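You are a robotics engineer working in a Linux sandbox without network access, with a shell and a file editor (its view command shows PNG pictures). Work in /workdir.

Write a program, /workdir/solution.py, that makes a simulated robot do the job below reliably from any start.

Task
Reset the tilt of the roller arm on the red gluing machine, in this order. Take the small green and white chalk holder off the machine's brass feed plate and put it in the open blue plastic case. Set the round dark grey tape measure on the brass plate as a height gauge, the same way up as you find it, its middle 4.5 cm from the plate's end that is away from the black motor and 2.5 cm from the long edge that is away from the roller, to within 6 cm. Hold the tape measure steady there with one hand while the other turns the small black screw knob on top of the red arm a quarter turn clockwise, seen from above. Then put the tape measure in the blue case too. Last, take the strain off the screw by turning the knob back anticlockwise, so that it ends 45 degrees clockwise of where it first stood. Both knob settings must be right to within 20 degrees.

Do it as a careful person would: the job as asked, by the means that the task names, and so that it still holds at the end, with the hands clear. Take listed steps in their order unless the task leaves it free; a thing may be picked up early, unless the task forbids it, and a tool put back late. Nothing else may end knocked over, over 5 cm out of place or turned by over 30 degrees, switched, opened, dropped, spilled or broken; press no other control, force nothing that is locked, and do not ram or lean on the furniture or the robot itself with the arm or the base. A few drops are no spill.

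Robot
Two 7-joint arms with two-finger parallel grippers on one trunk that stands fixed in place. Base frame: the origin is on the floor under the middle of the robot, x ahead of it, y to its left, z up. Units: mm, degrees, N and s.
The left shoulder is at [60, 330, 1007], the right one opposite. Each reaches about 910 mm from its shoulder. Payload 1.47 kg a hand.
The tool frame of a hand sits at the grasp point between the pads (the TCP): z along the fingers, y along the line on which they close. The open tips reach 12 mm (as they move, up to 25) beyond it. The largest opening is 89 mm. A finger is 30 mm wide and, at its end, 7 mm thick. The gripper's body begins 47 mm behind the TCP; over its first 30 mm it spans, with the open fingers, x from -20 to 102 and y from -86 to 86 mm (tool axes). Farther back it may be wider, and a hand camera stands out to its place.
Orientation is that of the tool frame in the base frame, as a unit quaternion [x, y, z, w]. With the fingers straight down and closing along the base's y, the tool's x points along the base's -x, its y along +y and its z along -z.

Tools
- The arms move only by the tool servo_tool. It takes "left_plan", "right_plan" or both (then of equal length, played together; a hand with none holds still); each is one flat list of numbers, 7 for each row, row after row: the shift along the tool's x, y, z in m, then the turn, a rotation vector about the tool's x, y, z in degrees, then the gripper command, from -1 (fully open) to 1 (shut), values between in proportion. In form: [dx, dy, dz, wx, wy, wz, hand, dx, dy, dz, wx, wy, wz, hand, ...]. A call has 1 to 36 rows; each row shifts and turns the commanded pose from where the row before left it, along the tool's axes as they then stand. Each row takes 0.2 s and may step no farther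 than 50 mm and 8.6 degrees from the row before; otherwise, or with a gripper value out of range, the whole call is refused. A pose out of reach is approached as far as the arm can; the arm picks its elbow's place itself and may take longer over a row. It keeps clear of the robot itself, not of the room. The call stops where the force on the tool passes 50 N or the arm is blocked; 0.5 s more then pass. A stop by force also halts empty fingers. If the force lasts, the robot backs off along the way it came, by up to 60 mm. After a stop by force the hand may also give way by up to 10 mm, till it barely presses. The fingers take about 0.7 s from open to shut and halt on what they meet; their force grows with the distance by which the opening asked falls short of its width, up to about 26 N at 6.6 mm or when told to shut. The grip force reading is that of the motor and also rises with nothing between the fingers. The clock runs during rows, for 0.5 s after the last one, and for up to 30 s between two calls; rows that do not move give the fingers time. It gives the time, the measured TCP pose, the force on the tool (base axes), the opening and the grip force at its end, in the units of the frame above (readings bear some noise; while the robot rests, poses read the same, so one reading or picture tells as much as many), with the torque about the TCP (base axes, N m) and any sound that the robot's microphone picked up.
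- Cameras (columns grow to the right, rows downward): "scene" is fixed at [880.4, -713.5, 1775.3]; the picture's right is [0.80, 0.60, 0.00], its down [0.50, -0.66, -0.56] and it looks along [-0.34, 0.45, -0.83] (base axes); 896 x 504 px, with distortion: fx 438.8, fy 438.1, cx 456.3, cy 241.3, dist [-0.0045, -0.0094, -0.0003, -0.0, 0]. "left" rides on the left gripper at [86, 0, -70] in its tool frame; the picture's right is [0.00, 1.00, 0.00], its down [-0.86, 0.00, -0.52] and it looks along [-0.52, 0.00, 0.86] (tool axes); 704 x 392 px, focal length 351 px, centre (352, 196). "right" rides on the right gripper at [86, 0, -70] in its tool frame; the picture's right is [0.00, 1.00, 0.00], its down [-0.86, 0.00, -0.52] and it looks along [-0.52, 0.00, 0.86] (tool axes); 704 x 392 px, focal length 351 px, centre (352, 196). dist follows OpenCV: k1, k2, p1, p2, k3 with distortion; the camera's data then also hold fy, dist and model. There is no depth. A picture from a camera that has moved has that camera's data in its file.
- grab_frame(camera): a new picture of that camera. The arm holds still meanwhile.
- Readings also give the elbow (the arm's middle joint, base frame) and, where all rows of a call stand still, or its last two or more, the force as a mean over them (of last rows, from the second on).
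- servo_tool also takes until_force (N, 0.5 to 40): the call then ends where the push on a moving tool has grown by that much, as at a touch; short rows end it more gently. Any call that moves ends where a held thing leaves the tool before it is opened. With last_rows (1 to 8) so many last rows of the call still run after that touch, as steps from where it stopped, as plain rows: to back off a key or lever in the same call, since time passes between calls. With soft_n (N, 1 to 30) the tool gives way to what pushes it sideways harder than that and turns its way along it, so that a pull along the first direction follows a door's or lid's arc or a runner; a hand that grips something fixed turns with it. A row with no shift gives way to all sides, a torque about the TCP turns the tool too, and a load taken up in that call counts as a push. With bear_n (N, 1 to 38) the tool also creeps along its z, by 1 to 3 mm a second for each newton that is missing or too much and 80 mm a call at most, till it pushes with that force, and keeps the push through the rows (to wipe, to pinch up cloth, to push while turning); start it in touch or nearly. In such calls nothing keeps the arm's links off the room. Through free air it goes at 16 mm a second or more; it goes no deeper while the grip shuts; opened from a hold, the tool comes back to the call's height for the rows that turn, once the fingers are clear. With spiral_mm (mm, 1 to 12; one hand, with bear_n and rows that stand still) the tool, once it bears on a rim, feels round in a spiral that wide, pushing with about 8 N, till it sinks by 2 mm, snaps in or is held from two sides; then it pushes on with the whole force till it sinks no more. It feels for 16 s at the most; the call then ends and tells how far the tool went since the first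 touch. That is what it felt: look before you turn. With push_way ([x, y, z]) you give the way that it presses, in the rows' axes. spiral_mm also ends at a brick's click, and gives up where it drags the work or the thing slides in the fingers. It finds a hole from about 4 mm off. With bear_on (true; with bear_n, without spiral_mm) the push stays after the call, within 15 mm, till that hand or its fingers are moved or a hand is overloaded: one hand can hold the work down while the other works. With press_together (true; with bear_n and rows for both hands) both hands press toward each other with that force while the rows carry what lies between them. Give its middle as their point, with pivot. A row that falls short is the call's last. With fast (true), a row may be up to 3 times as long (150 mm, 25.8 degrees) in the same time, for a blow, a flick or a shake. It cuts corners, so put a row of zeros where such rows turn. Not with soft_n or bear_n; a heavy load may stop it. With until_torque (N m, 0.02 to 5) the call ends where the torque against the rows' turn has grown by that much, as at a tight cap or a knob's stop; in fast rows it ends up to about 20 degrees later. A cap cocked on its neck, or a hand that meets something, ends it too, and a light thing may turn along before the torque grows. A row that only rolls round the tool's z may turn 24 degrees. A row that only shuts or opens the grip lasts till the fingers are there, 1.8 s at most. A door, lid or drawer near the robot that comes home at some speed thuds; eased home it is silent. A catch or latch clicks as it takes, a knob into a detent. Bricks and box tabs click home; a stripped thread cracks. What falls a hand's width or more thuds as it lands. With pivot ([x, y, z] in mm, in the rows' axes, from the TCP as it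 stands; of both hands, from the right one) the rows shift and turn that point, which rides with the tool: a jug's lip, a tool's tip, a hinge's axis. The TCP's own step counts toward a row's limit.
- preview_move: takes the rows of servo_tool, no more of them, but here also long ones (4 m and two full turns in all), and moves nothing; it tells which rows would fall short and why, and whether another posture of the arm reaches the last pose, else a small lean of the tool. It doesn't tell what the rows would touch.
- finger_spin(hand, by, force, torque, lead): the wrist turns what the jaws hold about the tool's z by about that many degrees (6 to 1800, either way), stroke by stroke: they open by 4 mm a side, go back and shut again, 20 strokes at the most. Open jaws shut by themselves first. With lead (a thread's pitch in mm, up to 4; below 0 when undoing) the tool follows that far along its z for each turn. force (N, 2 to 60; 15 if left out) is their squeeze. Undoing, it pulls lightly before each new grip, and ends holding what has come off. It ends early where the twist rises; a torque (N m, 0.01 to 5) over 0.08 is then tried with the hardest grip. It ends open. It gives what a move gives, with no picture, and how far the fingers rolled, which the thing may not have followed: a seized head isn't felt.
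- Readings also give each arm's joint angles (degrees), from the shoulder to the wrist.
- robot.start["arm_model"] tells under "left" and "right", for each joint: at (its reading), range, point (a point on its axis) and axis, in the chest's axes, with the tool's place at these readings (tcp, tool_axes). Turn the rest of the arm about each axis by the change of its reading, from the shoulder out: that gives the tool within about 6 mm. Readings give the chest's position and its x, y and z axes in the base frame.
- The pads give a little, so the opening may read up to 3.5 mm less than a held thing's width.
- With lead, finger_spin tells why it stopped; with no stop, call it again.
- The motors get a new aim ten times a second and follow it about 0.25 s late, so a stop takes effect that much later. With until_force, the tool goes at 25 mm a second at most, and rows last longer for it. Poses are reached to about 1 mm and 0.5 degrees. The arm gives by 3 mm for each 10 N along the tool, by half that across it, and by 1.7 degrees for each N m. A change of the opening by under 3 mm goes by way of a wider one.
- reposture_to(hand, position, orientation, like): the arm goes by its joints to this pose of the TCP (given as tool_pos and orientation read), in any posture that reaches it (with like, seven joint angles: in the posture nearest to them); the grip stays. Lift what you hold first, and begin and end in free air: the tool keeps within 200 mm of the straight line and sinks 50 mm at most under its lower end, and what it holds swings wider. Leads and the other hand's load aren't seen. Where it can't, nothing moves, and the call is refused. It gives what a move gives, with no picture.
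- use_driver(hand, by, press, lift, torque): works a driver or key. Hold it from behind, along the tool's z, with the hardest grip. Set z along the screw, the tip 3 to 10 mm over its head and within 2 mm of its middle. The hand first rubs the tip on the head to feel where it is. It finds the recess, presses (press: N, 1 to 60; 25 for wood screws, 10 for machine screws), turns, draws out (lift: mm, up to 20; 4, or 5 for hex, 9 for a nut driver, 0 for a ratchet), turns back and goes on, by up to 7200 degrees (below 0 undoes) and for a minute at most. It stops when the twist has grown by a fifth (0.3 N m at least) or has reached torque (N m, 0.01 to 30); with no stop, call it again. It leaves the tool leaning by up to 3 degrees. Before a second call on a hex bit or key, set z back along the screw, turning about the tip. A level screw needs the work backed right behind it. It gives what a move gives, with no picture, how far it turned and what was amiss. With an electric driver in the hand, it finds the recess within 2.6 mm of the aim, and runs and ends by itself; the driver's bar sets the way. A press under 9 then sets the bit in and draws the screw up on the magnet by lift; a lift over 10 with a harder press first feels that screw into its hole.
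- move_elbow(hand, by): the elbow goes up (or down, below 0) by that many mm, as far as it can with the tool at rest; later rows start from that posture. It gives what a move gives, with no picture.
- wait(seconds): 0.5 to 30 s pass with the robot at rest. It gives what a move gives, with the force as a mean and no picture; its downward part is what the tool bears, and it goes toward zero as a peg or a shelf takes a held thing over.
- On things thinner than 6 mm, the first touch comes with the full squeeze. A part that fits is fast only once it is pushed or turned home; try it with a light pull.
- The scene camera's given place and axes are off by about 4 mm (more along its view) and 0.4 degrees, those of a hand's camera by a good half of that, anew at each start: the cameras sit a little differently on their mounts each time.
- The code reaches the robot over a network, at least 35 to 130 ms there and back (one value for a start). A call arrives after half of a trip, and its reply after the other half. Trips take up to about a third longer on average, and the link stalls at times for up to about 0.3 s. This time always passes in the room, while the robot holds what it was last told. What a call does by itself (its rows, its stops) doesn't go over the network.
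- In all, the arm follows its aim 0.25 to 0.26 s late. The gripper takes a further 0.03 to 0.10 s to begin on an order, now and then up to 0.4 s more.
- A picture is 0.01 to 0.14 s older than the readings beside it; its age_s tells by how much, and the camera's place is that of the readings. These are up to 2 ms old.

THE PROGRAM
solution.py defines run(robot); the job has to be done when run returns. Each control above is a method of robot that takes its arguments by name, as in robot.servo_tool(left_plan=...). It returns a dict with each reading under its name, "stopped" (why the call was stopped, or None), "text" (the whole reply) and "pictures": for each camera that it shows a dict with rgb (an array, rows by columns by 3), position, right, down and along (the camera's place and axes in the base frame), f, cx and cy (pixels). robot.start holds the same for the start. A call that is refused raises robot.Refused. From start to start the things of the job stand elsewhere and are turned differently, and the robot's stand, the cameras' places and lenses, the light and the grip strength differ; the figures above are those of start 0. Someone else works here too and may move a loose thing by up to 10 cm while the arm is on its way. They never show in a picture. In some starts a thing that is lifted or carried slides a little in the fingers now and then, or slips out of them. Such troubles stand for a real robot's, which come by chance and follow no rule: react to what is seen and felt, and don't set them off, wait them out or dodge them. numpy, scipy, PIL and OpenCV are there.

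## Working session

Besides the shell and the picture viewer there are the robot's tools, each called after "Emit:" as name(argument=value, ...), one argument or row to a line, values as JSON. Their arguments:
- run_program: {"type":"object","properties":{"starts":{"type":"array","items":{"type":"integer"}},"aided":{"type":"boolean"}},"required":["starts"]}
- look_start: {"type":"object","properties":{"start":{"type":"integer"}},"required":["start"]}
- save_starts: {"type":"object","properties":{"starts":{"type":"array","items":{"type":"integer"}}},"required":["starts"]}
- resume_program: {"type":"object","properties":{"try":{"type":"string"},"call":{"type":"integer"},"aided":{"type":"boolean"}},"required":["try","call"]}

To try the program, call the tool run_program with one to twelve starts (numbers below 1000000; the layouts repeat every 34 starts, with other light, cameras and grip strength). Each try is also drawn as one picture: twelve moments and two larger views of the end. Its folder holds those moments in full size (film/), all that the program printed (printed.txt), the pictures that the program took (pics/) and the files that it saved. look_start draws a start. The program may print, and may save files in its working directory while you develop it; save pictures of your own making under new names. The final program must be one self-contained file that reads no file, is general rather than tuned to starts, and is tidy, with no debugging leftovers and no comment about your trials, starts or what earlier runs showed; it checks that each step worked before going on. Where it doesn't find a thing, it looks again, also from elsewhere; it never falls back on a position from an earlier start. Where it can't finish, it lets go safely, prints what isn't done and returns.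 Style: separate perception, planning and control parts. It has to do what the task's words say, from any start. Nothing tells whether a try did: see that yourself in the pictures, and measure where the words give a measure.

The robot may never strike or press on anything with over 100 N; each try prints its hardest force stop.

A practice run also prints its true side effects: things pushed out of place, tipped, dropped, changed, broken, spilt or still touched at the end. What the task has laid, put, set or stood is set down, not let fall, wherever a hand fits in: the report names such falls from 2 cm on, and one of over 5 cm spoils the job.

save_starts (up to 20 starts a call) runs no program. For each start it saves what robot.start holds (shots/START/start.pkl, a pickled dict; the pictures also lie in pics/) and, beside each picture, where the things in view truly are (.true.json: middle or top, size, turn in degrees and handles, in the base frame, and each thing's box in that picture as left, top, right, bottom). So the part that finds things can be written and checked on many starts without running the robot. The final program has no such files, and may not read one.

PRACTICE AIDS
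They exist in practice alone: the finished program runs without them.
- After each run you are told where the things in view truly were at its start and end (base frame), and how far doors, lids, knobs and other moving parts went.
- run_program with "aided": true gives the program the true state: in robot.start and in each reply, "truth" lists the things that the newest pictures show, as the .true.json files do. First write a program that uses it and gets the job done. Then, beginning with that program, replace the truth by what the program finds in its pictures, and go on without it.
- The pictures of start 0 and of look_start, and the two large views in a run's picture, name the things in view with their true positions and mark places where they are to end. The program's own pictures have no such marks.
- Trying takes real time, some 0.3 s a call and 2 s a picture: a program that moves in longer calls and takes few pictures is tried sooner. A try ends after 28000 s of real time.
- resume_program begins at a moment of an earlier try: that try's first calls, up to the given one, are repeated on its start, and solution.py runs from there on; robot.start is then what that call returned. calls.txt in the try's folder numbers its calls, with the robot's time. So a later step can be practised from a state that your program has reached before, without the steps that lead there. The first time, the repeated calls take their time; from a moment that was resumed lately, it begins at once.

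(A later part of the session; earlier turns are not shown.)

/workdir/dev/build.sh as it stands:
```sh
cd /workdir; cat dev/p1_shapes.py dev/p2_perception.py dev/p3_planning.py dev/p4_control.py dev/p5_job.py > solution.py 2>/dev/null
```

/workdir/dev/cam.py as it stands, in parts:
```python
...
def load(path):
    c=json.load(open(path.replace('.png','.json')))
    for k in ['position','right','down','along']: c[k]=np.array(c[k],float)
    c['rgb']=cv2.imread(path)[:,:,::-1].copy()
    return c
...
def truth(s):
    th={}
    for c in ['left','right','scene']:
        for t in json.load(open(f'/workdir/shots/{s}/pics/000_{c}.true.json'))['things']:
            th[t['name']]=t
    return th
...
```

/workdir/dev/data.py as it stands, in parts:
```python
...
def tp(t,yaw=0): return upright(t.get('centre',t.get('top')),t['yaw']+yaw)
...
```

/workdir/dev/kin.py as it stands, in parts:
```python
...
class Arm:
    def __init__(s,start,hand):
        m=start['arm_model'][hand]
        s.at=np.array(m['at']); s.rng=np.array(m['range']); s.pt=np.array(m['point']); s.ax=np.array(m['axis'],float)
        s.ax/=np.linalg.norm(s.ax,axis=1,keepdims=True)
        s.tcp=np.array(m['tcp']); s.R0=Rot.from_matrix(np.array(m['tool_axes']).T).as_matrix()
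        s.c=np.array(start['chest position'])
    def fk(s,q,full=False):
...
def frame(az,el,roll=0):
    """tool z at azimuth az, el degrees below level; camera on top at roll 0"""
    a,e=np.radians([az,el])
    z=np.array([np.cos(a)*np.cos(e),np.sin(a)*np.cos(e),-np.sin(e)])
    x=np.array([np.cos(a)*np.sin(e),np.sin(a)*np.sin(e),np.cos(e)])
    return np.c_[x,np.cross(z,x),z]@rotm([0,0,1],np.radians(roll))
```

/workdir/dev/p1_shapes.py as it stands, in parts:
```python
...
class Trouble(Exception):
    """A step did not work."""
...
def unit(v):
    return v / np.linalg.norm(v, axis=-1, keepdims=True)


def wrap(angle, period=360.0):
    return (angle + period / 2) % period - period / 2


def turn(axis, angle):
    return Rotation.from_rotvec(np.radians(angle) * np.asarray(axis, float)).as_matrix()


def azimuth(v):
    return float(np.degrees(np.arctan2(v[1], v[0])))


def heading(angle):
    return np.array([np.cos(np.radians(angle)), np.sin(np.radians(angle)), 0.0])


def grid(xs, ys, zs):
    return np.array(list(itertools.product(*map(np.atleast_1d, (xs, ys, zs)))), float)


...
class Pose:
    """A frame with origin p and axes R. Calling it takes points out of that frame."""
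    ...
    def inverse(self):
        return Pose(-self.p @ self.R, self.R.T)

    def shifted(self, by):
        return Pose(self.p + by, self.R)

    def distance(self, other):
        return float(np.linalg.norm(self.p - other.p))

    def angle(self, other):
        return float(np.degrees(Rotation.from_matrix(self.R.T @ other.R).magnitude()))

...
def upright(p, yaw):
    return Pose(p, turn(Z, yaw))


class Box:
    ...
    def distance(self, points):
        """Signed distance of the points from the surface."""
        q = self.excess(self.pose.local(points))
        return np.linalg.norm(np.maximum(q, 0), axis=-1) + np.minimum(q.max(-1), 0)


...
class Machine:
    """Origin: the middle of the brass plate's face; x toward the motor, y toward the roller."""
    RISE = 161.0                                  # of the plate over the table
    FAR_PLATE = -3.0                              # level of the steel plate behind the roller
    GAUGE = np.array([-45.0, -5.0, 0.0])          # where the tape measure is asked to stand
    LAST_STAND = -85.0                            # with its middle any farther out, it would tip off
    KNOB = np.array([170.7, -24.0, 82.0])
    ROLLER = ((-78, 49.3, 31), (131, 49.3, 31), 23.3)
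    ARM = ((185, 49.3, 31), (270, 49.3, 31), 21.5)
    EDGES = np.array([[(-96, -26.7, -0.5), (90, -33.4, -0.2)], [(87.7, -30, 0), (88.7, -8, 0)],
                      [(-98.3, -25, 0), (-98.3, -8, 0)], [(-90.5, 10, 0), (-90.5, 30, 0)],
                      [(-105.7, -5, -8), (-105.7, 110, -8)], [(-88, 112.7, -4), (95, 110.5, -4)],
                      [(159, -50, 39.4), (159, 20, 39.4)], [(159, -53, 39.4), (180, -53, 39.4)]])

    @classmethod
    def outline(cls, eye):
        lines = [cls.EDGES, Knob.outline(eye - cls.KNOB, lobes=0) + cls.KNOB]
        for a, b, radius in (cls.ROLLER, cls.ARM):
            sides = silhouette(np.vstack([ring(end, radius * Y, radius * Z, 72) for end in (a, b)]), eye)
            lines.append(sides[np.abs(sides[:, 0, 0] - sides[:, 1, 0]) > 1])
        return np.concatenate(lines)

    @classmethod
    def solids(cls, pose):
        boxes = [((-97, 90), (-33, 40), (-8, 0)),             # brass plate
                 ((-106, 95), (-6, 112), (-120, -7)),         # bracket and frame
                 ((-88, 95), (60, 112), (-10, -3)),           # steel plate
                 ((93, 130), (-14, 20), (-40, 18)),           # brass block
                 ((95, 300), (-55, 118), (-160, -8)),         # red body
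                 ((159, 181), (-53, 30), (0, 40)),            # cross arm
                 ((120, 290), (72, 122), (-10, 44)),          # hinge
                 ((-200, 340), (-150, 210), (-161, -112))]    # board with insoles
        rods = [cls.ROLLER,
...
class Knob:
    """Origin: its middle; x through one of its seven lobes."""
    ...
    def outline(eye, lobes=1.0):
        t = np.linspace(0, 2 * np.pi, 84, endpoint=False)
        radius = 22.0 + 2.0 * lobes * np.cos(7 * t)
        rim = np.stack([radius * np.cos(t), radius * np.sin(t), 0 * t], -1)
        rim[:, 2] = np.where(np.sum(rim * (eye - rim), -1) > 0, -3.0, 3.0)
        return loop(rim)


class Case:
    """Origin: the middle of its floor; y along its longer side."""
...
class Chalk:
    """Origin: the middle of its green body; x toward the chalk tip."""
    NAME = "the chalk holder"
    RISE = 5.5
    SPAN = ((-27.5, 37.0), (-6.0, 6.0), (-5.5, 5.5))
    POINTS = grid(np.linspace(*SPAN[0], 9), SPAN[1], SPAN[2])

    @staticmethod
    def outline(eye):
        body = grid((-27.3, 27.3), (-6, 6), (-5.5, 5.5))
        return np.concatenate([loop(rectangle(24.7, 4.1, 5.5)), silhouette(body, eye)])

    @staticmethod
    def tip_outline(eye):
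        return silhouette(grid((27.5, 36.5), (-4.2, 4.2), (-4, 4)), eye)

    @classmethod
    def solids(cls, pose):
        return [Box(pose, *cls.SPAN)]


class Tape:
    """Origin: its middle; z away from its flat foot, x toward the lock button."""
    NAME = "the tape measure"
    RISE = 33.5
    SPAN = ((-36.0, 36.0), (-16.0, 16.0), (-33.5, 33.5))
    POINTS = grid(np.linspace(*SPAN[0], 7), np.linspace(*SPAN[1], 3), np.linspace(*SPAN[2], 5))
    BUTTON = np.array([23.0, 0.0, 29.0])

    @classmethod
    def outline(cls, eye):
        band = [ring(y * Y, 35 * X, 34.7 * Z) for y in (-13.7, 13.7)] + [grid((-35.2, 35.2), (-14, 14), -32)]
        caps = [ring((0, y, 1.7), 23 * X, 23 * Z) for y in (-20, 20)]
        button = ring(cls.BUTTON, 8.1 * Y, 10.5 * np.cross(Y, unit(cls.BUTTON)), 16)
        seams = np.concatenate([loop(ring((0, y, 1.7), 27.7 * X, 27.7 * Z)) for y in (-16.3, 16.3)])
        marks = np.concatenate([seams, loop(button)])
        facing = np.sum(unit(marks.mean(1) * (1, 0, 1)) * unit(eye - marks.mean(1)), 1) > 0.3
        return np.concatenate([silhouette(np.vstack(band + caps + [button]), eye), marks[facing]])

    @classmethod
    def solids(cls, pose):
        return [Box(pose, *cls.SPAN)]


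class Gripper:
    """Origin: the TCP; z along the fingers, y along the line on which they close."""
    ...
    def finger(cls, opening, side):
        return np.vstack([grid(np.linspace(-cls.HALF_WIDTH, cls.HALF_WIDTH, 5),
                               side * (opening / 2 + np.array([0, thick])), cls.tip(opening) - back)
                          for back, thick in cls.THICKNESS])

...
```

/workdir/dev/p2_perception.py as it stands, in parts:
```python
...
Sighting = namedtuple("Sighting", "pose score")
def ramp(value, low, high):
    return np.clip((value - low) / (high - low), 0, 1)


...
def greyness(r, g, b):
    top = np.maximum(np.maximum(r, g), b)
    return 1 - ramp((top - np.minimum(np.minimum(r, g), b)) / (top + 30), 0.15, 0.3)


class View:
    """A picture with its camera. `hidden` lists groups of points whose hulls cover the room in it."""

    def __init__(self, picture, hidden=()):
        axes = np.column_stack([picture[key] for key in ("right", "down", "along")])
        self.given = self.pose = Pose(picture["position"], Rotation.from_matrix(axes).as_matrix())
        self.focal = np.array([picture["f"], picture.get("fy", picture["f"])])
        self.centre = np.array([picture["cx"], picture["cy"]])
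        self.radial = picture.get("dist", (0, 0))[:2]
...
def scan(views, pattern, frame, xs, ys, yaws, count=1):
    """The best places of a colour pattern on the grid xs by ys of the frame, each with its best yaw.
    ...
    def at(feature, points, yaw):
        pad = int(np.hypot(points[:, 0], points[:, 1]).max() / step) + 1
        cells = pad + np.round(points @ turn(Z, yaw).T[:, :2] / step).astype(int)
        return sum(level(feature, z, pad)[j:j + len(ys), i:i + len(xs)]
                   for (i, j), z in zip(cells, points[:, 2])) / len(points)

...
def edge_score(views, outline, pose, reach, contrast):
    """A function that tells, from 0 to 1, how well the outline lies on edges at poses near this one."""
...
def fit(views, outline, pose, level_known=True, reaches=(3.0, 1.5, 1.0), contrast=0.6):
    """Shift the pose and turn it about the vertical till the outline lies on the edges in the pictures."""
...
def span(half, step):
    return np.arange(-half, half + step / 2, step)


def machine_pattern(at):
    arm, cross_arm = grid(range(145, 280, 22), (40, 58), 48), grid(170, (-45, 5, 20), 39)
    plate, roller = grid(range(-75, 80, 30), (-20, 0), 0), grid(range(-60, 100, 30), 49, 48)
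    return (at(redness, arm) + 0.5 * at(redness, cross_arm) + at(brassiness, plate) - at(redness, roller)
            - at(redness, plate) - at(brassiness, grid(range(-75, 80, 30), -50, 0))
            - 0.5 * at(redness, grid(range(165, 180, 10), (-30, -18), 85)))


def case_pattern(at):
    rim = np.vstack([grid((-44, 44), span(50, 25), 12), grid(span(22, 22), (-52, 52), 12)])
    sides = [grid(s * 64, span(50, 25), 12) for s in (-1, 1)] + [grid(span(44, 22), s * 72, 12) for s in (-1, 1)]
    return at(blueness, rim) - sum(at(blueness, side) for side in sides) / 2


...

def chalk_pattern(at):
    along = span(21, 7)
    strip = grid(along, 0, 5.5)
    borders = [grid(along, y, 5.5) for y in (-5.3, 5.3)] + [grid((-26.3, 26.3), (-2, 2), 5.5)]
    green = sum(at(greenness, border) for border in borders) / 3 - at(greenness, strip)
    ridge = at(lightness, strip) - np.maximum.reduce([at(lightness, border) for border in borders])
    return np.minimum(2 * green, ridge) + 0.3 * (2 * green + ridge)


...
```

```bash
cd /workdir
python - <<'EOF'
s=open('dev/p1_shapes.py').read()
s=s.replace('''    SPAN = ((-27.5, 37.0), (-6.0, 6.0), (-5.5, 5.5))
    POINTS = grid(np.linspace(*SPAN[0], 9), SPAN[1], SPAN[2])
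''','''    SPAN = ((-27.5, 37.0), (-6.0, 6.0), (-5.5, 5.5))
    POINTS = grid(np.linspace(*SPAN[0], 9), SPAN[1], SPAN[2])
    LEANS = [(slope, roll) for slope in (0, -8, 8) for roll in (0, -15, 15, -30, 30)]    # that it is set down with
''')
s=s.replace('''    BUTTON = np.array([23.0''','''    LEANS = [(0, 0)]
    BUTTON = np.array([23.0''')
s=s.replace('''    LAST_STAND = -85.0                            # with its middle any farther out, it would tip off
''','''    LAST_STAND = -85.0                            # with its middle any farther out, it might tip off
    LANE = -14.0                                  # there a finger has room between it and the roller
''')
s=s.replace('''    @classmethod
    def solids(cls, pose):
        return [Box(pose, (-52, 52), (-60, 60), (-cls.RISE, cls.RIM))]
''','''    @classmethod
    def solids(cls, pose):
        (x, y), zs = cls.INSIDE, (-cls.RISE, cls.RIM)
        return [Box(pose, xs, ys, zs) for xs, ys in (((x, x + 4), (-y, y)), ((-x - 4, -x), (-y, y)),
                                                     ((-x - 4, x + 4), (y, y + 4)), ((-x - 4, x + 4), (-y - 4, -y)))]

    @classmethod
    def holds(cls, pose, shape, thing):
        corners = pose.local(thing(shape.POINTS))
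        return bool(np.all(np.abs(corners[:, :2]) < cls.INSIDE + 5) and corners[:, 2].min() < cls.RIM / 2)
''')
open('dev/p1_shapes.py','w').write(s)
s=open('dev/p2_perception.py').read()
s=s.replace('''def chalk_pattern(at):
''','''def shaded_tape_pattern(at):
    """A dull grey band with a light button, on brass or in the case."""
    crown = np.vstack([grid(x, (-9, 0, 9), z) for x, z in ((-29, 19), (-18, 30), (-8, 34), (2, 34))])
    body = np.vstack([crown, grid(29, (-12, 12), 19), grid(14, (-12, 12), 30)])
    button = at(lightness, Tape.BUTTON + grid((-3, 3), (-3, 3), 0)) - at(lightness, crown)
    around = np.vstack([grid((-25, 0, 25), (-27, 27), 19), grid((-48, 48), (-8, 8), 0)])
    steps = np.minimum([button, at(dullness, body) - at(dullness, around)], 0.8)
    return (steps.min(0) + steps.mean(0)) / 2 * at(dullness, crown)


def chalk_pattern(at):
    """A white strip in a green frame."""
''')
s=s.replace('''class View:''','''def dullness(r, g, b):
    return greyness(r, g, b) * (1 - ramp(np.maximum(np.maximum(r, g), b), 140, 200))


class View:''')
s=s.replace('''def machine_pattern(at):
''','''def machine_pattern(at):
    """A red arm in line with a bare roller, and brass beside that."""
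''').replace('''def case_pattern(at):
''','''def case_pattern(at):
    """A blue rectangle with no blue round it."""
''')
s+='''def fit_knob(view, rough):
    """The knob's pose. Its yaw is that of some lobe."""
    plain = fit([view], lambda eye: Knob.outline(eye, lobes=0), rough, reaches=(5, 3)).pose
    starts = [plain @ upright((0, 0, 0), yaw) for yaw in np.linspace(0, Knob.PERIOD, 6, endpoint=False)]
    best = max((fit([view], Knob.outline, start, reaches=(2, 1.2)) for start in starts),
               key=lambda sighting: sighting.score)
    return best.pose if best.score > 0.55 and best.pose.distance(rough) < 10 else None


def point_chalk(views, pose):
    """Turn the holder's pose end for end if the chalk tip shows at its other end."""
    return max((pose, pose @ upright((0, 0, 0), 180)),
               key=lambda either: edge_score(views, Chalk.tip_outline, either, 1.5, 0.6)(either))


Looks = namedtuple("Looks", "step yaws pattern_needed edges_needed")
LOOKS = {Case: Looks(4.0, np.arange(0, 180, 8), 0.45, 0.75),
         Chalk: Looks(1.3, np.arange(0, 180, 4), 0.5, 0.55),
         Tape: Looks(2.5, np.arange(0, 360, 12), 0.25, 0.6)}


def search(views, shape, pattern, frame, half_x, half_y):
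    """The best sighting of a thing that rests on a patch round the origin of the frame, or None."""
    looks = LOOKS[shape]
    hints = scan(views, pattern, frame.shifted(shape.RISE * Z), span(half_x, looks.step), span(half_y, looks.step),
                 looks.yaws, count=6 if shape is Tape else 2)
    found = []
    for hint in hints:
        if hint.score > looks.pattern_needed:
            pixel = np.mean([view.pose.distance(hint.pose) / view.focal[0] for view in views])
            pose, edges = fit(views, shape.outline, hint.pose, reaches=(max(2.5, looks.step / pixel), 1.5, 1))
            if edges > looks.edges_needed:
                found.append(Sighting(pose, edges + 0.3 * hint.score))
    return max(found, key=lambda sighting: sighting.score, default=None)


def find(views, shape, scene, middle, half):
    """The pose of a loose thing on any surface within `half` of the middle, or None."""
    patterns = {Case: case_pattern, Chalk: chalk_pattern, Tape: tape_pattern}
    patches = [(views, patterns[shape], Pose((*middle[:2], scene.table)), half, half)]
    if shape is not Case:
        patterns[Tape] = shaded_tape_pattern
        machine = scene.machine
        near_side = [view for view in views if machine.local(view.pose.p)[1] < 50]
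        far_side = [view for view in views if machine.local(view.pose.p)[1] > 50]
        raised = [(near_side, machine, 110, 42), (far_side, machine @ Pose((0, 95, Machine.FAR_PLATE)), 110, 28)]
        if Case in scene.things:
            raised.append((views, scene.things[Case], *Case.INSIDE))
        patches += [(some, patterns[shape], frame, x, y) for some, frame, x, y in raised
                    if some and np.all(np.abs(frame.local(middle)[:2]) < (x + half, y + half))]
    found = [search(some, shape, *patch) for some, *patch in patches]
    best = max(filter(None, found), key=lambda sighting: sighting.score, default=None)
    if best and shape is Chalk:
        return point_chalk(views, best.pose)
    return best and best.pose


def confirm(view, shape, pose):
    """The pose refined, if the picture shows the thing still there; else None."""
    seen = fit([view], shape.outline, pose, reaches=(4, 2, 1.2))
    still = seen.pose.distance(pose) < 5 and seen.pose.angle(pose) < 6
    return seen.pose if still and seen.score > LOOKS[shape].edges_needed - 0.08 else None


'''
open('dev/p2_perception.py','w').write(s)
EOF
cat > dev/p3_planning.py <<'EOF'
# ======================================================================================================
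# Planning
# ======================================================================================================

Grasp = namedtuple("Grasp", "tool opening width held score")      # held: the thing's pose in the tool frame
Spot = namedtuple("Spot", "tool thing score")
HOVER = 65.0        # how far from a thing the hand stops for its last look
EASE = 10.0         # how much the fingers open to let go


class Scene:
    """What is known of the room."""

    def __init__(self, machine):
        self.machine, self.table, self.things = machine, machine.p[2] - Machine.RISE, {}

    def solids(self, without=None):
        table = Box(Pose(), (-2000, 2000), (-2000, 2000), (0, self.table))
        loose = [solid for shape, pose in self.things.items() if shape is not without for solid in shape.solids(pose)]
        return [table] + Machine.solids(self.machine) + loose


def clearance(points, solids, floor=None, cap=40.0):
    """The least distance from the solids of each set of points. The surface at level `floor` is left out."""
    points = np.array(points, float)
    if floor is not None:
        points[..., 2] = np.maximum(points[..., 2], floor + 8)
    flat = points.reshape(-1, 3)
    middle = flat.mean(0)
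    spread = np.linalg.norm(flat - middle, axis=1).max()
    least = np.full(points.shape[:-2], cap)
    for solid in solids:
        if solid.distance(middle) < spread + cap:
            least = np.minimum(least, solid.distance(points).min(-1))
    return least


def tool_axes(facing, pitch=0.0, roll=0.0):
    """Fingers down with the camera toward `facing`; the pitch swings the fingers that way."""
    return turn(Z, facing) @ turn(Y, -pitch) @ turn(X, roll) @ np.diag([1.0, -1.0, -1.0])


def lean_and_facing(R):
    axis = np.cross(-Z, R[:, 2])
    lean = np.degrees(np.arctan2(np.linalg.norm(axis), -R[2, 2])) * unit(axis + 1e-12)
    return lean, azimuth(turn(lean, -1) @ R[:, 0])


def between(a, b, step, angle_step):
    """Poses from a to b in small steps; the wrist never rolls round the back."""
    (lean_a, facing_a), (lean_b, facing_b) = lean_and_facing(a.R), lean_and_facing(b.R)
    swing = np.hypot(np.linalg.norm(lean_b - lean_a), facing_b - facing_a)
    count = int(max(a.distance(b) / step, swing / angle_step)) + 1
    return [Pose(a.p + t * (b.p - a.p),
                 turn(lean_a + t * (lean_b - lean_a), 1) @ tool_axes(facing_a + t * (facing_b - facing_a)))
            for t in np.arange(1, count + 1) / count]


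class Arm:
    """What an arm can reach."""
    STRETCH = (205.0, 648.9)                      # of the wrist from the shoulder
    HAND, OFFSET = 247.0, 76.0                    # of the TCP from the wrist, along the tool and across it

    def __init__(self, start, side):
        chest = Pose(start["chest position"], np.transpose(start["chest axes"]))
        self.shoulder = chest(start["arm_model"][side]["point"][1])

    def bearing(self, point):
        return azimuth(point - self.shoulder)

    def stretch(self, point, R):
        out = point - self.shoulder
        along = out @ R[:, 2]
        return np.hypot(along - self.HAND, np.sqrt(np.sum(out * out, -1) - along ** 2) - self.OFFSET)

    def reaches(self, point, R, spare=5.0):
        stretch = self.stretch(point, R)
        return (stretch > self.STRETCH[0]) & (stretch < self.STRETCH[1] - spare)

    def wrist_roll(self, tool):
        return abs(wrap(lean_and_facing(tool.R)[1] - self.bearing(tool.p)))

    def within_reach(self, tool, spare=4.0):
        """The pose, drawn in toward the shoulder or pushed out as far as needed."""
        way = heading(self.bearing(tool.p)) * np.sign(np.mean(self.STRETCH) - self.stretch(tool.p, tool.R))
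        shifts = np.arange(0, 300, 1.0)[:, None] * way
        return tool.shifted(shifts[np.argmax(self.reaches(tool.p + shifts, tool.R, spare))])


def plan_look(arm, eye, target, facing=None):
    """The tool pose whose camera, at the eye or as near as it gets, has the target just above the fingers."""
    up = heading(arm.bearing(target) if facing is None else facing)
    for _ in range(60):
        along = unit(target - eye)
        down = -unit(up - along * (up @ along))
        camera = Pose(eye, np.column_stack([np.cross(down, along), down, along]) @ turn(X, -8))
        tool = camera @ Pose(Gripper.CAMERA.p, Rotation.from_matrix(Gripper.CAMERA.R).as_matrix()).inverse()
        if arm.reaches(tool.p, tool.R, spare=14):
            break
        eye = eye + 5 * unit(arm.within_reach(tool, spare=15).p - tool.p + 1e-9)
    return tool


def plan_route(arm, start, goal, points, solids, step):
    """The lowest way from start to goal that keeps the points, given in the tool frame, clear."""
    ends = clearance([start(points), goal(points)], solids)
    for level in [0] + list(min(start.p[2], goal.p[2]) + np.arange(40, 520, 40)):
        raised = [arm.within_reach(end.shifted(max(0, level - end.p[2]) * Z)) for end in (start, goal)]
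        corners = [start] + [corner for corner, end in zip(raised, (start, goal)) if level > end.p[2]] + [goal]
        route = [pose for a, b in zip(corners, corners[1:]) for pose in between(a, b, step, 7)]
        route = [arm.within_reach(pose, spare=2) for pose in route[:-1]] + [goal]
        from_ends = np.array([[pose.distance(start), pose.distance(goal)] for pose in route])
        needed = np.minimum(28, (ends - 2 + 0.2 * from_ends).min(1))
        if np.all(clearance([pose(points) for pose in route], solids) >= needed):
            return route
    raise Trouble("there is no clear way for the hand")


def plan_approach(arm, tool, points, solids, floor):
    """Where to hover before going in to the tool pose in a straight line, and that line's clearance."""
    options = []
    for back in (Z, -tool.R[:, 2], unit(Z - 0.4 * heading(arm.bearing(tool.p)))):
        if arm.reaches(tool.p + HOVER * back, tool.R) and abs(back @ tool.R[:, 1]) < 0.25:
            line = [tool(points) + length * back for length in (0, 6, 12, 20, 30, 45, HOVER)]
            options.append((float(clearance(line, solids, floor, cap=8.0).min()), tool.shifted(HOVER * back)))
    return max(options, key=lambda option: round(option[0], 1), default=(-np.inf, None))


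def plan_lift(arm, tool, points, solids, floor):
    """Two legs that take the points out from under whatever overhangs them, then up."""
    ways = [Z] + [unit(Z + out * heading(yaw)) for out in (0.5, 1.2, 4) for yaw in range(0, 360, 30)]
    options = []
    for way in ways:
        for length in (15, 30):
            corner = tool.shifted(length * way)
            top = arm.within_reach(corner.shifted(HOVER * Z))
            if arm.reaches(corner.p, tool.R, spare=2):
                line = [pose(points) for a, b in ((tool, corner), (corner, top)) for pose in between(a, b, 6, 9)]
                gaps = clearance(line, solids, floor, cap=7.0)
                options.append((gaps.min() + 0.3 * gaps.mean() + way[2] - length / 100, corner, top))
        if options and options[0][0] > 9:
            break
    if not options:
        raise Trouble("the arm cannot lift from there")
    return max(options, key=lambda option: option[0])[1:]


def solids_round(scene, shape):
    """The solids that a hand must avoid at a thing, and the level that it rests on."""
    pose = scene.things[shape]
    solids = [solid for solid in scene.solids(without=shape) if solid.distance(pose.p) > 0]
    return solids, pose.p[2] - shape.RISE


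def chalk_grasps(arm, scene):
    """Grasps across the holder or, where the roller leaves no room for that, from end to end; best first."""
    chalk = scene.things[Chalk]
    solids, floor = solids_round(scene, Chalk)
    (back, front), (left, right), zs = Chalk.SPAN
    heights = np.linspace(*zs, 12)
    ways = [(yaw, right - left, 0.0, span(24, 6), (0, -6, 6, -12, 12), 0.0,
             [grid(np.arange(back, 27, 2), y, heights) for y in (left, right)]) for yaw in (0, 180)]
    ways += [(yaw, front - back, (front + back) / 2, span(12, 3), (0, -3, 3), 2.0,
              [grid(x, span(5, 2), heights) for x in (back, front)]) for yaw in (90, -90)]
    grasps = []
    for yaw, width, middle, offsets, rolls, cost, faces in ways:
        facing, tip = wrap(chalk.yaw + yaw), Gripper.tip(width)
        if abs(wrap(facing - arm.bearing(chalk.p))) > 120:
            continue
        for pitch, roll in itertools.product(range(-50, 51, 10), rolls):
            R = tool_axes(facing, pitch, roll)
            places = chalk(middle * X) + offsets[:, None] * heading(facing) - tip * R[:, 2]
            places[:, 2] = floor + 1.5 - (Gripper.points(width) @ R.T)[:, 2].min()
            places = places[arm.reaches(places, R)]
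            if not len(places):
                continue
            on_pads = [(chalk(face) - places[:, None]) @ R for face in faces]
            pad = np.minimum(*(2 * np.sum((np.abs(q[..., 0]) < Gripper.HALF_WIDTH) & (q[..., 2] < tip), 1)
                               for q in on_pads))
            for gap in (7.0, 4.0):
                room = clearance(Gripper.points(width + 2 * gap) @ R.T + places[:, None], solids, floor, cap=gap)
                off_middle = np.linalg.norm((places + tip * R[:, 2] - chalk.p)[:, :2], axis=1)
                scores = (np.minimum(room, 6) + np.minimum(pad, 200) / 50 - cost - off_middle / 20
                          - abs(pitch) / 50 - abs(roll) / 10 - abs(wrap(facing - arm.bearing(chalk.p))) / 150)
                best = np.argmax(np.where((room > 1.5) & (pad > 45), scores, -np.inf))
                if room[best] > 1.5 and pad[best] > 45:
                    tool = Pose(places[best], R)
                    grasps.append(Grasp(tool, width + 2 * gap, width, tool.inverse() @ chalk, scores[best]))
    return sorted(grasps, key=lambda grasp: -grasp.score)


def tape_grasps(arm, scene):
    """Grasps from above on the flat sides of the standing tape measure; best first."""
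    tape = scene.things[Tape]
    solids, floor = solids_round(scene, Tape)
    width, grasps = Tape.SPAN[1][1] - Tape.SPAN[1][0], []
    for yaw, pitch, height, gap in itertools.product((0, 180), range(-20, 51, 10), (10, 18), (14.0, 7.0)):
        R = tool_axes(wrap(tape.yaw + yaw), pitch)
        tool = Pose(tape(height * Z) - 5 * R[:, 2], R)
        if arm.reaches(tool.p, R) and arm.wrist_roll(tool) < 120:
            room = float(clearance(tool(Gripper.points(width + 2 * gap)), solids, floor, cap=8.0))
            score = min(room, gap) + gap / 10 - abs(pitch - 10) / 30 - height / 10 - arm.wrist_roll(tool) / 100
            if room > 1.5:
                grasps.append(Grasp(tool, width + 2 * gap, width, tool.inverse() @ tape, score))
    return sorted(grasps, key=lambda grasp: -grasp.score)


def spots_in_case(arm, case, shape, grasp):
    """For each way to set a held thing down in the case: the tool's axes, and in rows its places,
    their room to the walls, and the points of fingers and thing that are then below the rim."""
    body = grasp.held(shape.POINTS)
    hand = np.vstack([Gripper.points(grasp.width + EASE), Gripper.points(grasp.width)])
    for yaw, (slope, roll) in itertools.product(range(0, 360, 10), shape.LEANS):
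        R = case.R @ turn(Z, yaw) @ turn(Y, slope) @ turn(X, roll) @ grasp.held.R.T
        if R[2, 2] > -0.6 or not arm.reaches(case.p + 30 * Z, R, spare=-40):
            continue
        wrist_roll = arm.wrist_roll(Pose(case.p, R))
        inner = case.R.T @ R
        thing_low, hand_low = (body @ inner[2]).min(), (hand @ inner[2]).min()
        if wrist_roll > 115 or thing_low - hand_low > 4:
            continue
        points = np.vstack([body, hand]) @ inner.T - min(thing_low, hand_low) * Z
        low = points[points[:, 2] < Case.RIM + 6]
        least, most = -Case.INSIDE - low[:, :2].min(0), Case.INSIDE - low[:, :2].max(0)
        if np.any(most - least < 6):
            continue
        inset = np.minimum(6, (most - least) / 2)
        shifts = grid(*np.linspace(least + inset, most - inset, 5).T, 0)
        places = case(shifts - min(thing_low, hand_low) * Z)
        able = arm.reaches(places, R) & arm.reaches(places + 45 * Z, R)
        if able.any():
            cost = abs(slope) / 8 + abs(roll) / 30 + wrist_roll / 150
            room = np.minimum(shifts[:, :2] - least, most - shifts[:, :2]).min(1)
            yield R, places[able], room[able], case(low + shifts[able, None]), cost


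def tape_room(arm, case):
    """A function that tells for sets of points how far the tape measure could stay from them in the case."""
    stands = []
    for pitch in (10, 30, 40):
        held = Pose(14 * Z, tool_axes(0, pitch)).inverse()
        for R, places, _, _, _ in spots_in_case(arm, case, Tape, Grasp(None, None, 32.0, held, 0)):
            stands += [Pose(place, R) @ held for place in places[::2]]
    stands = {(*np.round(stand.p[:2] / 5), round(stand.yaw / 10) % 18): stand for stand in stands}.values()
    origins = np.array([stand.p[:2] for stand in stands]).reshape(-1, 2)
    axes = np.array([stand.R[:2, :2] for stand in stands]).reshape(-1, 2, 2)

    def room(points):
        local = np.einsum("nskj,kji->nski", points[:, :, None, :2] - origins, axes)
        return (np.abs(local) - np.array(Tape.SPAN)[:2, 1]).max(-1).min(1).max(-1, initial=-99)

    return room


def plan_stow(arm, scene, shape, grasp, room_left=None):
    """The best spot in the case for the held thing, or None. It keeps clear of what is in there or will be."""
    others = [solid for other in (Chalk, Tape) if other is not shape and other in scene.things
              for solid in other.solids(scene.things[other])]
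    axis = grasp.held(grid(np.linspace(*shape.SPAN[0], 5), 0, 0))
    best = None
    for R, places, room, low, cost in spots_in_case(arm, scene.things[Case], shape, grasp):
        if best and 6 + 4 - cost <= best.score:
            continue
        apart = room_left(axis @ R.T + places[:, None]) - 6 if room_left else clearance(low, others)
        scores = np.minimum(room, apart) + np.minimum(apart, 16) / 4 - cost
        k = np.argmax(scores)
        if apart[k] > 0 and (not best or scores[k] > best.score):
            best = Spot(Pose(places[k], R), Pose(places[k], R) @ grasp.held, scores[k])
    return best


def plan_stand(arm, scene, grasp, stands):
    """The best of the given poses on the plate for the held tape measure, or None; they come best first."""
    solids, spots = scene.solids(without=Tape), []
    points = Gripper.points(grasp.width + EASE)
    for rank, stand in enumerate(stands):
        for thing in (stand, stand @ upright((0, 0, 0), 180)):
            tool = thing @ grasp.held.inverse()
            if arm.reaches(tool.p, tool.R) and arm.reaches(tool.p + 25 * Z, tool.R) and arm.wrist_roll(tool) < 90:
                room = float(clearance(tool(points), solids, stand.p[2] - Tape.RISE, cap=5.0))
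                if room > 1.5:
                    spots.append(Spot(tool, thing, room - rank))
    return max(spots, key=lambda spot: spot.score, default=None)


def plan_pick(arm, scene, shape, grasps, plan_spot):
    """Of the grasps, the best that can be got into and also has a spot to go to; with its hover pose."""
    solids, floor = solids_round(scene, shape)
    best, best_score, tried = None, -np.inf, set()
    for grasp in grasps:
        kind = tuple(np.round(grasp.tool.R.ravel(), 2))
        if kind in tried or (best and len(tried) >= 8):
            continue
        room, hover = plan_approach(arm, grasp.tool, Gripper.points(grasp.opening), solids, floor)
        if room > 1.5:
            tried.add(kind)
            spot = plan_spot(grasp)
            if spot and grasp.score + spot.score + min(room, 4) > best_score:
                best, best_score = (grasp, hover), grasp.score + spot.score + min(room, 4)
    return best


def gauge_stand(machine, holder, x):
    """The pose of the tape measure at x along the plate, edge on to the arm that is to hold it."""
    middle = machine((x, Machine.LANE, Tape.RISE))
    return upright(middle, holder.bearing(middle))


def plan_pinch(arm, tape):
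    """The pose in which the outstretched arm has its finger tips farthest along the tape measure's sides,
    and how far along that is."""
    facing = tape.yaw + 180 * (abs(wrap(tape.yaw - arm.bearing(tape.p))) > 90)
    R, way = tool_axes(wrap(facing), 66), heading(facing)
    places = tape.p - 2 * Z - np.arange(25, 250, 0.25)[:, None] * way
    tool = Pose(places[np.argmax(arm.reaches(places, R, spare=0.3))], R)
    if not arm.reaches(tool.p, R, spare=0):
        return tool, -np.inf
    return tool, float(np.max((tool(Gripper.finger(32, 1)) - tape.p) @ way)) + Tape.SPAN[0][1]


def plan_gauge(machine, holder):
    """The stand nearest to the asked one at which the holding hand gets a good pinch, or the last safe one."""
    for x in np.arange(Machine.GAUGE[0], Machine.LAST_STAND - 0.1, -1):
        stand = gauge_stand(machine, holder, x)
        if plan_pinch(holder, stand)[1] >= 11:
            break
    return stand


def plan_stroke(arm, knob, angle):
    """Poses that turn the knob clockwise by the angle, about its upright axis."""
    middle = arm.bearing(knob.p) + 6
    facings = np.linspace(middle + angle / 2, middle - angle / 2, int(abs(angle) / 3) + 2)
    for pitch in (50, 55, 60, 65):
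        poses = [Pose(knob(2 * Z), tool_axes(facing, pitch)) for facing in facings]
        if all(arm.reaches(pose.p + up * Z, pose.R) for pose in poses for up in (0, HOVER)):
            return poses
    raise Trouble("the knob is out of reach")


EOF
cat > dev/t7.py <<'EOF'
from data import *
from cam import truth
st=pickle.load(open('/workdir/shots/0/start.pkl','rb')); R=Arm(st,'right'); L=Arm(st,'left')
def scene(s):
    T=truth(s); sc=Scene(tp(T['brass feed plate'],90))
    sc.things={Case:tp(T['blue case']),Chalk:tp(T['chalk holder'])@Pose((-4.5,0,-.5)),Tape:tp(T['tape measure']).shifted(.5*Z)}
    return sc
def ori(t):
    l,f=lean_and_facing(t.R); return f'f{f:.0f} lean{np.linalg.norm(l):.0f}'
if __name__=='__main__':
  for s in (map(int,sys.argv[1:]) if sys.argv[1:] else range(34)):
    t0=time.time(); sc=scene(s); room=tape_room(R,sc.things[Case]); G=chalk_grasps(R,sc); t1=time.time()
    p=plan_pick(R,sc,Chalk,G,lambda g:plan_stow(R,sc,Chalk,g,room)); t2=time.time()
    out=f'{s} n{len(G)} '
    if p:
        g,h=p; sp=plan_stow(R,sc,Chalk,g,room); so,fl=solids_round(sc,Chalk)
        pts=np.vstack([Gripper.points(g.width),g.held(Chalk.POINTS)]); a,b=plan_lift(R,g.tool,pts,so,fl)
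        out+=f'chalk w{g.width:.0f} o{g.opening:.0f} {ori(g.tool)} s{g.score:.1f} lift{a.p-g.tool.p} -> {ori(sp.tool)} s{sp.score:.1f}'; sc.things[Chalk]=upright([*sp.thing.p[:2],729.5],sp.thing.yaw)
    else: out+='NO CHALK PLAN'; del sc.things[Chalk]
    stands=[gauge_stand(sc.machine,L,x) for x in (-45,-55,-65)]
    p=plan_pick(R,sc,Tape,tape_grasps(R,sc),lambda g:plan_stand(R,sc,g,stands))
    if p: g,h=p; sp=plan_stand(R,sc,g,stands); out+=f' | tape o{g.opening:.0f} {ori(g.tool)} s{g.score:.1f} -> {sc.machine.local(sp.thing.p)[0]:.0f} s{sp.score:.1f}'
    else: out+=' NO TAPE PLAN'
    gs=plan_gauge(sc.machine,L); sc.things[Tape]=gs; out+=f' | x{sc.machine.local(gs.p)[0]:.0f} ov{plan_pinch(L,gs)[1]:.1f}'
    p=plan_pick(R,sc,Tape,tape_grasps(R,sc),lambda g:plan_stow(R,sc,Tape,g))
    if p: g,h=p; sp=plan_stow(R,sc,Tape,g); out+=f' | o{g.opening:.0f} {ori(g.tool)} s{g.score:.1f} -> {ori(sp.tool)} s{sp.score:.1f}'
    else: out+=' NO STOW PLAN'
    print(out,f't{t1-t0:.1f} {t2-t1:.1f} {time.time()-t2:.1f}',flush=True)
EOF
cd dev; python t7.py
```

```text
0 n5 chalk w12 o20 f-21 lean16 s2.1 lift[-14.6   0.    3.6] -> f45 lean16 s11.7 | tape o60 f-7 lean10 s8.1 -> -45 s5.0 | x-81 ov11.1 | o46 f-47 lean10 s3.8 -> f44 lean10 s13.5 t1.0 1.8 2.5
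1 n44 chalk w12 o26 f26 lean21 s6.8 lift[-25.2 -14.6   7.3] -> f-38 lean29 s17.9 | tape o60 f30 lean10 s8.4 -> -45 s5.0 | x-81 ov11.1 | o46 f-47 lean20 s3.7 -> f-26 lean20 s9.6 t1.0 3.0 2.4
2 n47 chalk w12 o26 f-53 lean12 s8.2 lift[ 0.  0. 15.] -> f32 lean12 s12.6 | tape o60 f48 lean10 s8.1 -> -45 s5.0 | x-81 ov11.1 | o46 f-47 lean10 s3.8 -> f1 lean10 s9.3 t1.1 5.4 1.6
3 n46 chalk w12 o26 f-45 lean12 s7.7 lift[ 0.  0. 15.] -> f45 lean12 s18.5 | tape o60 f28 lean10 s8.2 -> -45 s5.0 | x-81 ov11.1 | o46 f-47 lean10 s3.8 -> f45 lean10 s13.5 t1.1 4.7 0.8
4 n26 chalk w12 o26 f78 lean12 s6.2 lift[-25.2 -14.6   7.3] -> f94 lean12 s18.2 | tape o60 f-25 lean10 s7.9 -> -45 s5.0 | x-81 ov11.1 | o46 f-47 lean10 s3.8 -> f84 lean10 s9.7 t0.7 2.4 2.2
5 n65 chalk w12 o26 f-19 lean12 s6.5 lift[ 0.  0. 15.] -> f-77 lean12 s17.8 | tape o60 f18 lean10 s8.4 -> -45 s4.8 | x-84 ov11.1 | o46 f-50 lean0 s4.1 -> f103 lean0 s13.2 t1.2 2.6 0.8
6 n8 chalk w64 o78 f45 lean10 s3.7 lift[ 0.  0. 15.] -> f6 lean10 s9.4 | tape o60 f74 lean10 s7.8 -> -45 s4.8 | x-84 ov11.1 | o46 f-50 lean0 s4.1 -> f-74 lean0 s19.3 t0.6 3.0 1.5
7 n5 chalk w12 o20 f-56 lean12 s1.0 lift[-11.5   0.    9.6] -> f29 lean12 s18.4 | tape o60 f-57 lean10 s7.6 -> -45 s5.0 | x-81 ov11.1 | o46 f-47 lean10 s3.8 -> f29 lean10 s13.6 t0.8 2.0 2.4
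8 n66 chalk w12 o26 f46 lean6 s9.1 lift[-10.   -5.8   9.6] -> f62 lean37 s12.0 | tape o60 f35 lean10 s8.4 -> -45 s5.0 | x-81 ov11.1 | o46 f-47 lean30 s3.1 -> f55 lean30 s8.7 t1.1 2.0 2.3
9 n56 chalk w12 o26 f34 lean6 s9.1 lift[-10.   -5.8   9.6] -> f-2 lean6 s14.0 | tape o60 f58 lean10 s8.1 -> -45 s4.8 | x-84 ov11.1 | o46 f-50 lean10 s4.1 -> f-2 lean10 s11.7 t1.3 3.8 2.5
10 n15 chalk w12 o26 f-44 lean16 s5.2 lift[ 0.  0. 15.] -> f-47 lean16 s18.0 | tape o60 f11 lean10 s8.2 -> -45 s5.0 | x-81 ov11.1 | o46 f-47 lean10 s3.8 -> f-48 lean10 s13.1 t1.0 3.7 0.8
11 n84 chalk w12 o26 f-11 lean12 s8.4 lift[ 0.  0. 15.] -> f-4 lean12 s18.3 | tape o60 f68 lean10 s7.9 -> -45 s5.0 | x-81 ov11.1 | o46 f-47 lean10 s3.8 -> f-4 lean10 s13.3 t1.4 4.3 1.4
12 n18 chalk w12 o26 f-47 lean31 s6.1 lift[ 0.  0. 15.] -> f4 lean31 s17.0 | tape o60 f42 lean10 s8.3 -> -45 s5.0 | x-81 ov11.1 | o46 f-47 lean10 s3.8 -> f6 lean10 s12.0 t0.8 2.5 1.2
13 n0 NO CHALK PLAN | tape o60 f48 lean10 s8.1 -> -45 s5.0 | x-81 ov11.1 | o46 f-47 lean10 s3.8 -> f22 lean10 s15.9 t1.1 0.0 0.7
14 n25 chalk w12 o20 f-75 lean6 s6.0 lift[-12.6  -7.3   3.6] -> f-12 lean21 s12.1 | tape o60 f-10 lean10 s7.9 -> -45 s5.0 | x-81 ov11.1 | o46 f-47 lean10 s3.8 -> f18 lean10 s9.9 t1.5 5.4 2.2
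15 n62 chalk w12 o26 f38 lean12 s8.1 lift[-10.   -5.8   9.6] -> f52 lean12 s18.4 | tape o60 f125 lean10 s7.5 -> -45 s5.0 | x-81 ov11.1 | o46 f-47 lean10 s3.8 -> f42 lean10 s9.9 t1.1 4.2 2.8
16 n17 chalk w12 o26 f-51 lean51 s4.6 lift[ 0.  0. 15.] -> f-48 lean51 s12.6 | tape o60 f-6 lean10 s8.0 -> -45 s5.0 | x-81 ov11.1 | o46 f-47 lean10 s3.8 -> f-22 lean10 s9.2 t0.7 4.6 1.2
17 n10 chalk w12 o20 f-67 lean16 s4.3 lift[-20.   11.5  19.2] -> f68 lean16 s18.3 | tape o60 f-44 lean10 s7.6 -> -45 s5.0 | x-81 ov11.1 | o46 f-47 lean10 s3.8 -> f57 lean10 s9.8 t0.7 2.8 2.7
18 n55 chalk w12 o20 f-56 lean6 s7.1 lift[ 0.  0. 15.] -> f-70 lean6 s12.8 | tape o60 f77 lean10 s8.0 -> -45 s4.8 | x-84 ov11.1 | o46 f-50 lean0 s4.1 -> f80 lean0 s8.9 t1.3 4.0 1.1
19 n12 chalk w12 o20 f-52 lean23 s3.1 lift[-25.2  14.6   7.3] -> f65 lean23 s18.9 | tape o60 f-11 lean10 s8.1 -> -45 s4.8 | x-84 ov11.1 | o46 f-50 lean10 s4.1 -> f63 lean10 s14.0 t1.1 3.1 2.6
20 n2 chalk w12 o20 f51 lean51 s2.2 lift[-5.8 -3.4 13.4] -> f22 lean51 s10.9 | tape o60 f9 lean10 s8.2 -> -45 s5.0 | x-85 ov-35.1 | o46 f-47 lean10 s4.5 -> f48 lean10 s9.2 t0.5 0.2 1.4
21 n0 NO CHALK PLAN | tape o60 f42 lean10 s8.4 -> -45 s5.0 | x-81 ov11.1 | o46 f-47 lean10 s3.8 -> f11 lean10 s15.9 t0.6 0.0 0.7
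22 n0 NO CHALK PLAN | tape o60 f-50 lean10 s7.6 -> -45 s5.0 | x-81 ov11.1 | o46 f-47 lean30 s3.1 -> f-25 lean30 s21.8 t0.6 0.0 0.5
23 n0 NO CHALK PLAN | tape o60 f34 lean0 s8.0 -> -45 s4.6 | x-84 ov11.1 | o46 f-50 lean0 s4.1 -> f-76 lean0 s15.3 t0.9 0.0 0.5
24 n114 chalk w12 o26 f-116 lean10 s8.6 lift[-25.2 -14.6   7.3] -> f64 lean15 s16.8 | tape o60 f-39 lean10 s7.6 -> -45 s5.0 | x-81 ov11.1 | o46 f-47 lean10 s3.8 -> f66 lean10 s13.3 t1.6 3.6 2.1
25 n4 chalk w64 o78 f41 lean10 s4.4 lift[-6.7  0.  13.4] -> f7 lean10 s9.9 | tape o60 f84 lean10 s7.9 -> -45 s5.0 | x-81 ov11.1 | o46 f-47 lean10 s3.8 -> f-93 lean10 s19.2 t1.1 2.4 3.2
26 n55 chalk w12 o26 f107 lean12 s7.6 lift[ 0.  0. 15.] -> f82 lean28 s14.4 | tape o60 f32 lean10 s8.4 -> -45 s5.0 | x-81 ov11.1 | o46 f-47 lean40 s2.1 -> f84 lean40 s10.6 t1.5 3.4 1.1
27 n79 chalk w12 o26 f-45 lean12 s7.7 lift[ 0.  0. 15.] -> f117 lean12 s18.0 | tape o60 f-29 lean10 s7.8 -> -45 s5.0 | x-81 ov11.1 | o46 f-47 lean10 s3.8 -> f117 lean10 s13.1 t1.2 4.6 1.3
28 n60 chalk w12 o26 f-5 lean6 s9.4 lift[-3.4  5.8 13.4] -> f-8 lean6 s16.6 | tape o60 f86 lean10 s7.9 -> -45 s4.8 | x-84 ov11.1 | o46 f-50 lean0 s4.1 -> f-8 lean0 s11.7 t1.7 5.6 2.6
29 n138 chalk w12 o26 f68 lean6 s8.9 lift[-14.6   0.    3.6] -> f-69 lean6 s16.2 | tape o60 f32 lean0 s8.0 -> -45 s4.6 | x-84 ov11.1 | o46 f-50 lean0 s4.1 -> f-69 lean0 s11.3 t2.5 4.1 2.5
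30 n42 chalk w12 o26 f-53 lean12 s7.5 lift[ 0.  0. 15.] -> f8 lean12 s18.4 | tape o60 f17 lean10 s8.3 -> -45 s5.0 | x-81 ov11.1 | o46 f-47 lean10 s3.8 -> f8 lean10 s13.4 t1.1 3.5 1.3
31 n8 chalk w64 o78 f47 lean10 s4.4 lift[-5.8 -3.4 13.4] -> f42 lean10 s9.9 | tape o60 f-5 lean0 s7.8 -> -45 s4.6 | x-84 ov11.1 | o46 f-50 lean20 s4.0 -> f-58 lean20 s18.8 t1.2 3.6 3.7
32 n68 chalk w12 o26 f45 lean12 s8.2 lift[-12.6  -7.3   3.6] -> f138 lean26 s18.0 | tape o60 f62 lean10 s8.2 -> -45 s4.8 | x-84 ov11.1 | o46 f-50 lean0 s4.1 -> f-39 lean0 s15.0 t1.4 4.9 3.2
33 n36 chalk w12 o26 f30 lean31 s5.4 lift[-25.2 -14.6   7.3] -> f76 lean31 s16.9 | tape o60 f5 lean10 s8.0 -> -45 s5.0 | x-81 ov11.1 | o46 f-47 lean10 s3.8 -> f78 lean10 s12.0 t1.1 4.1 3.1
```

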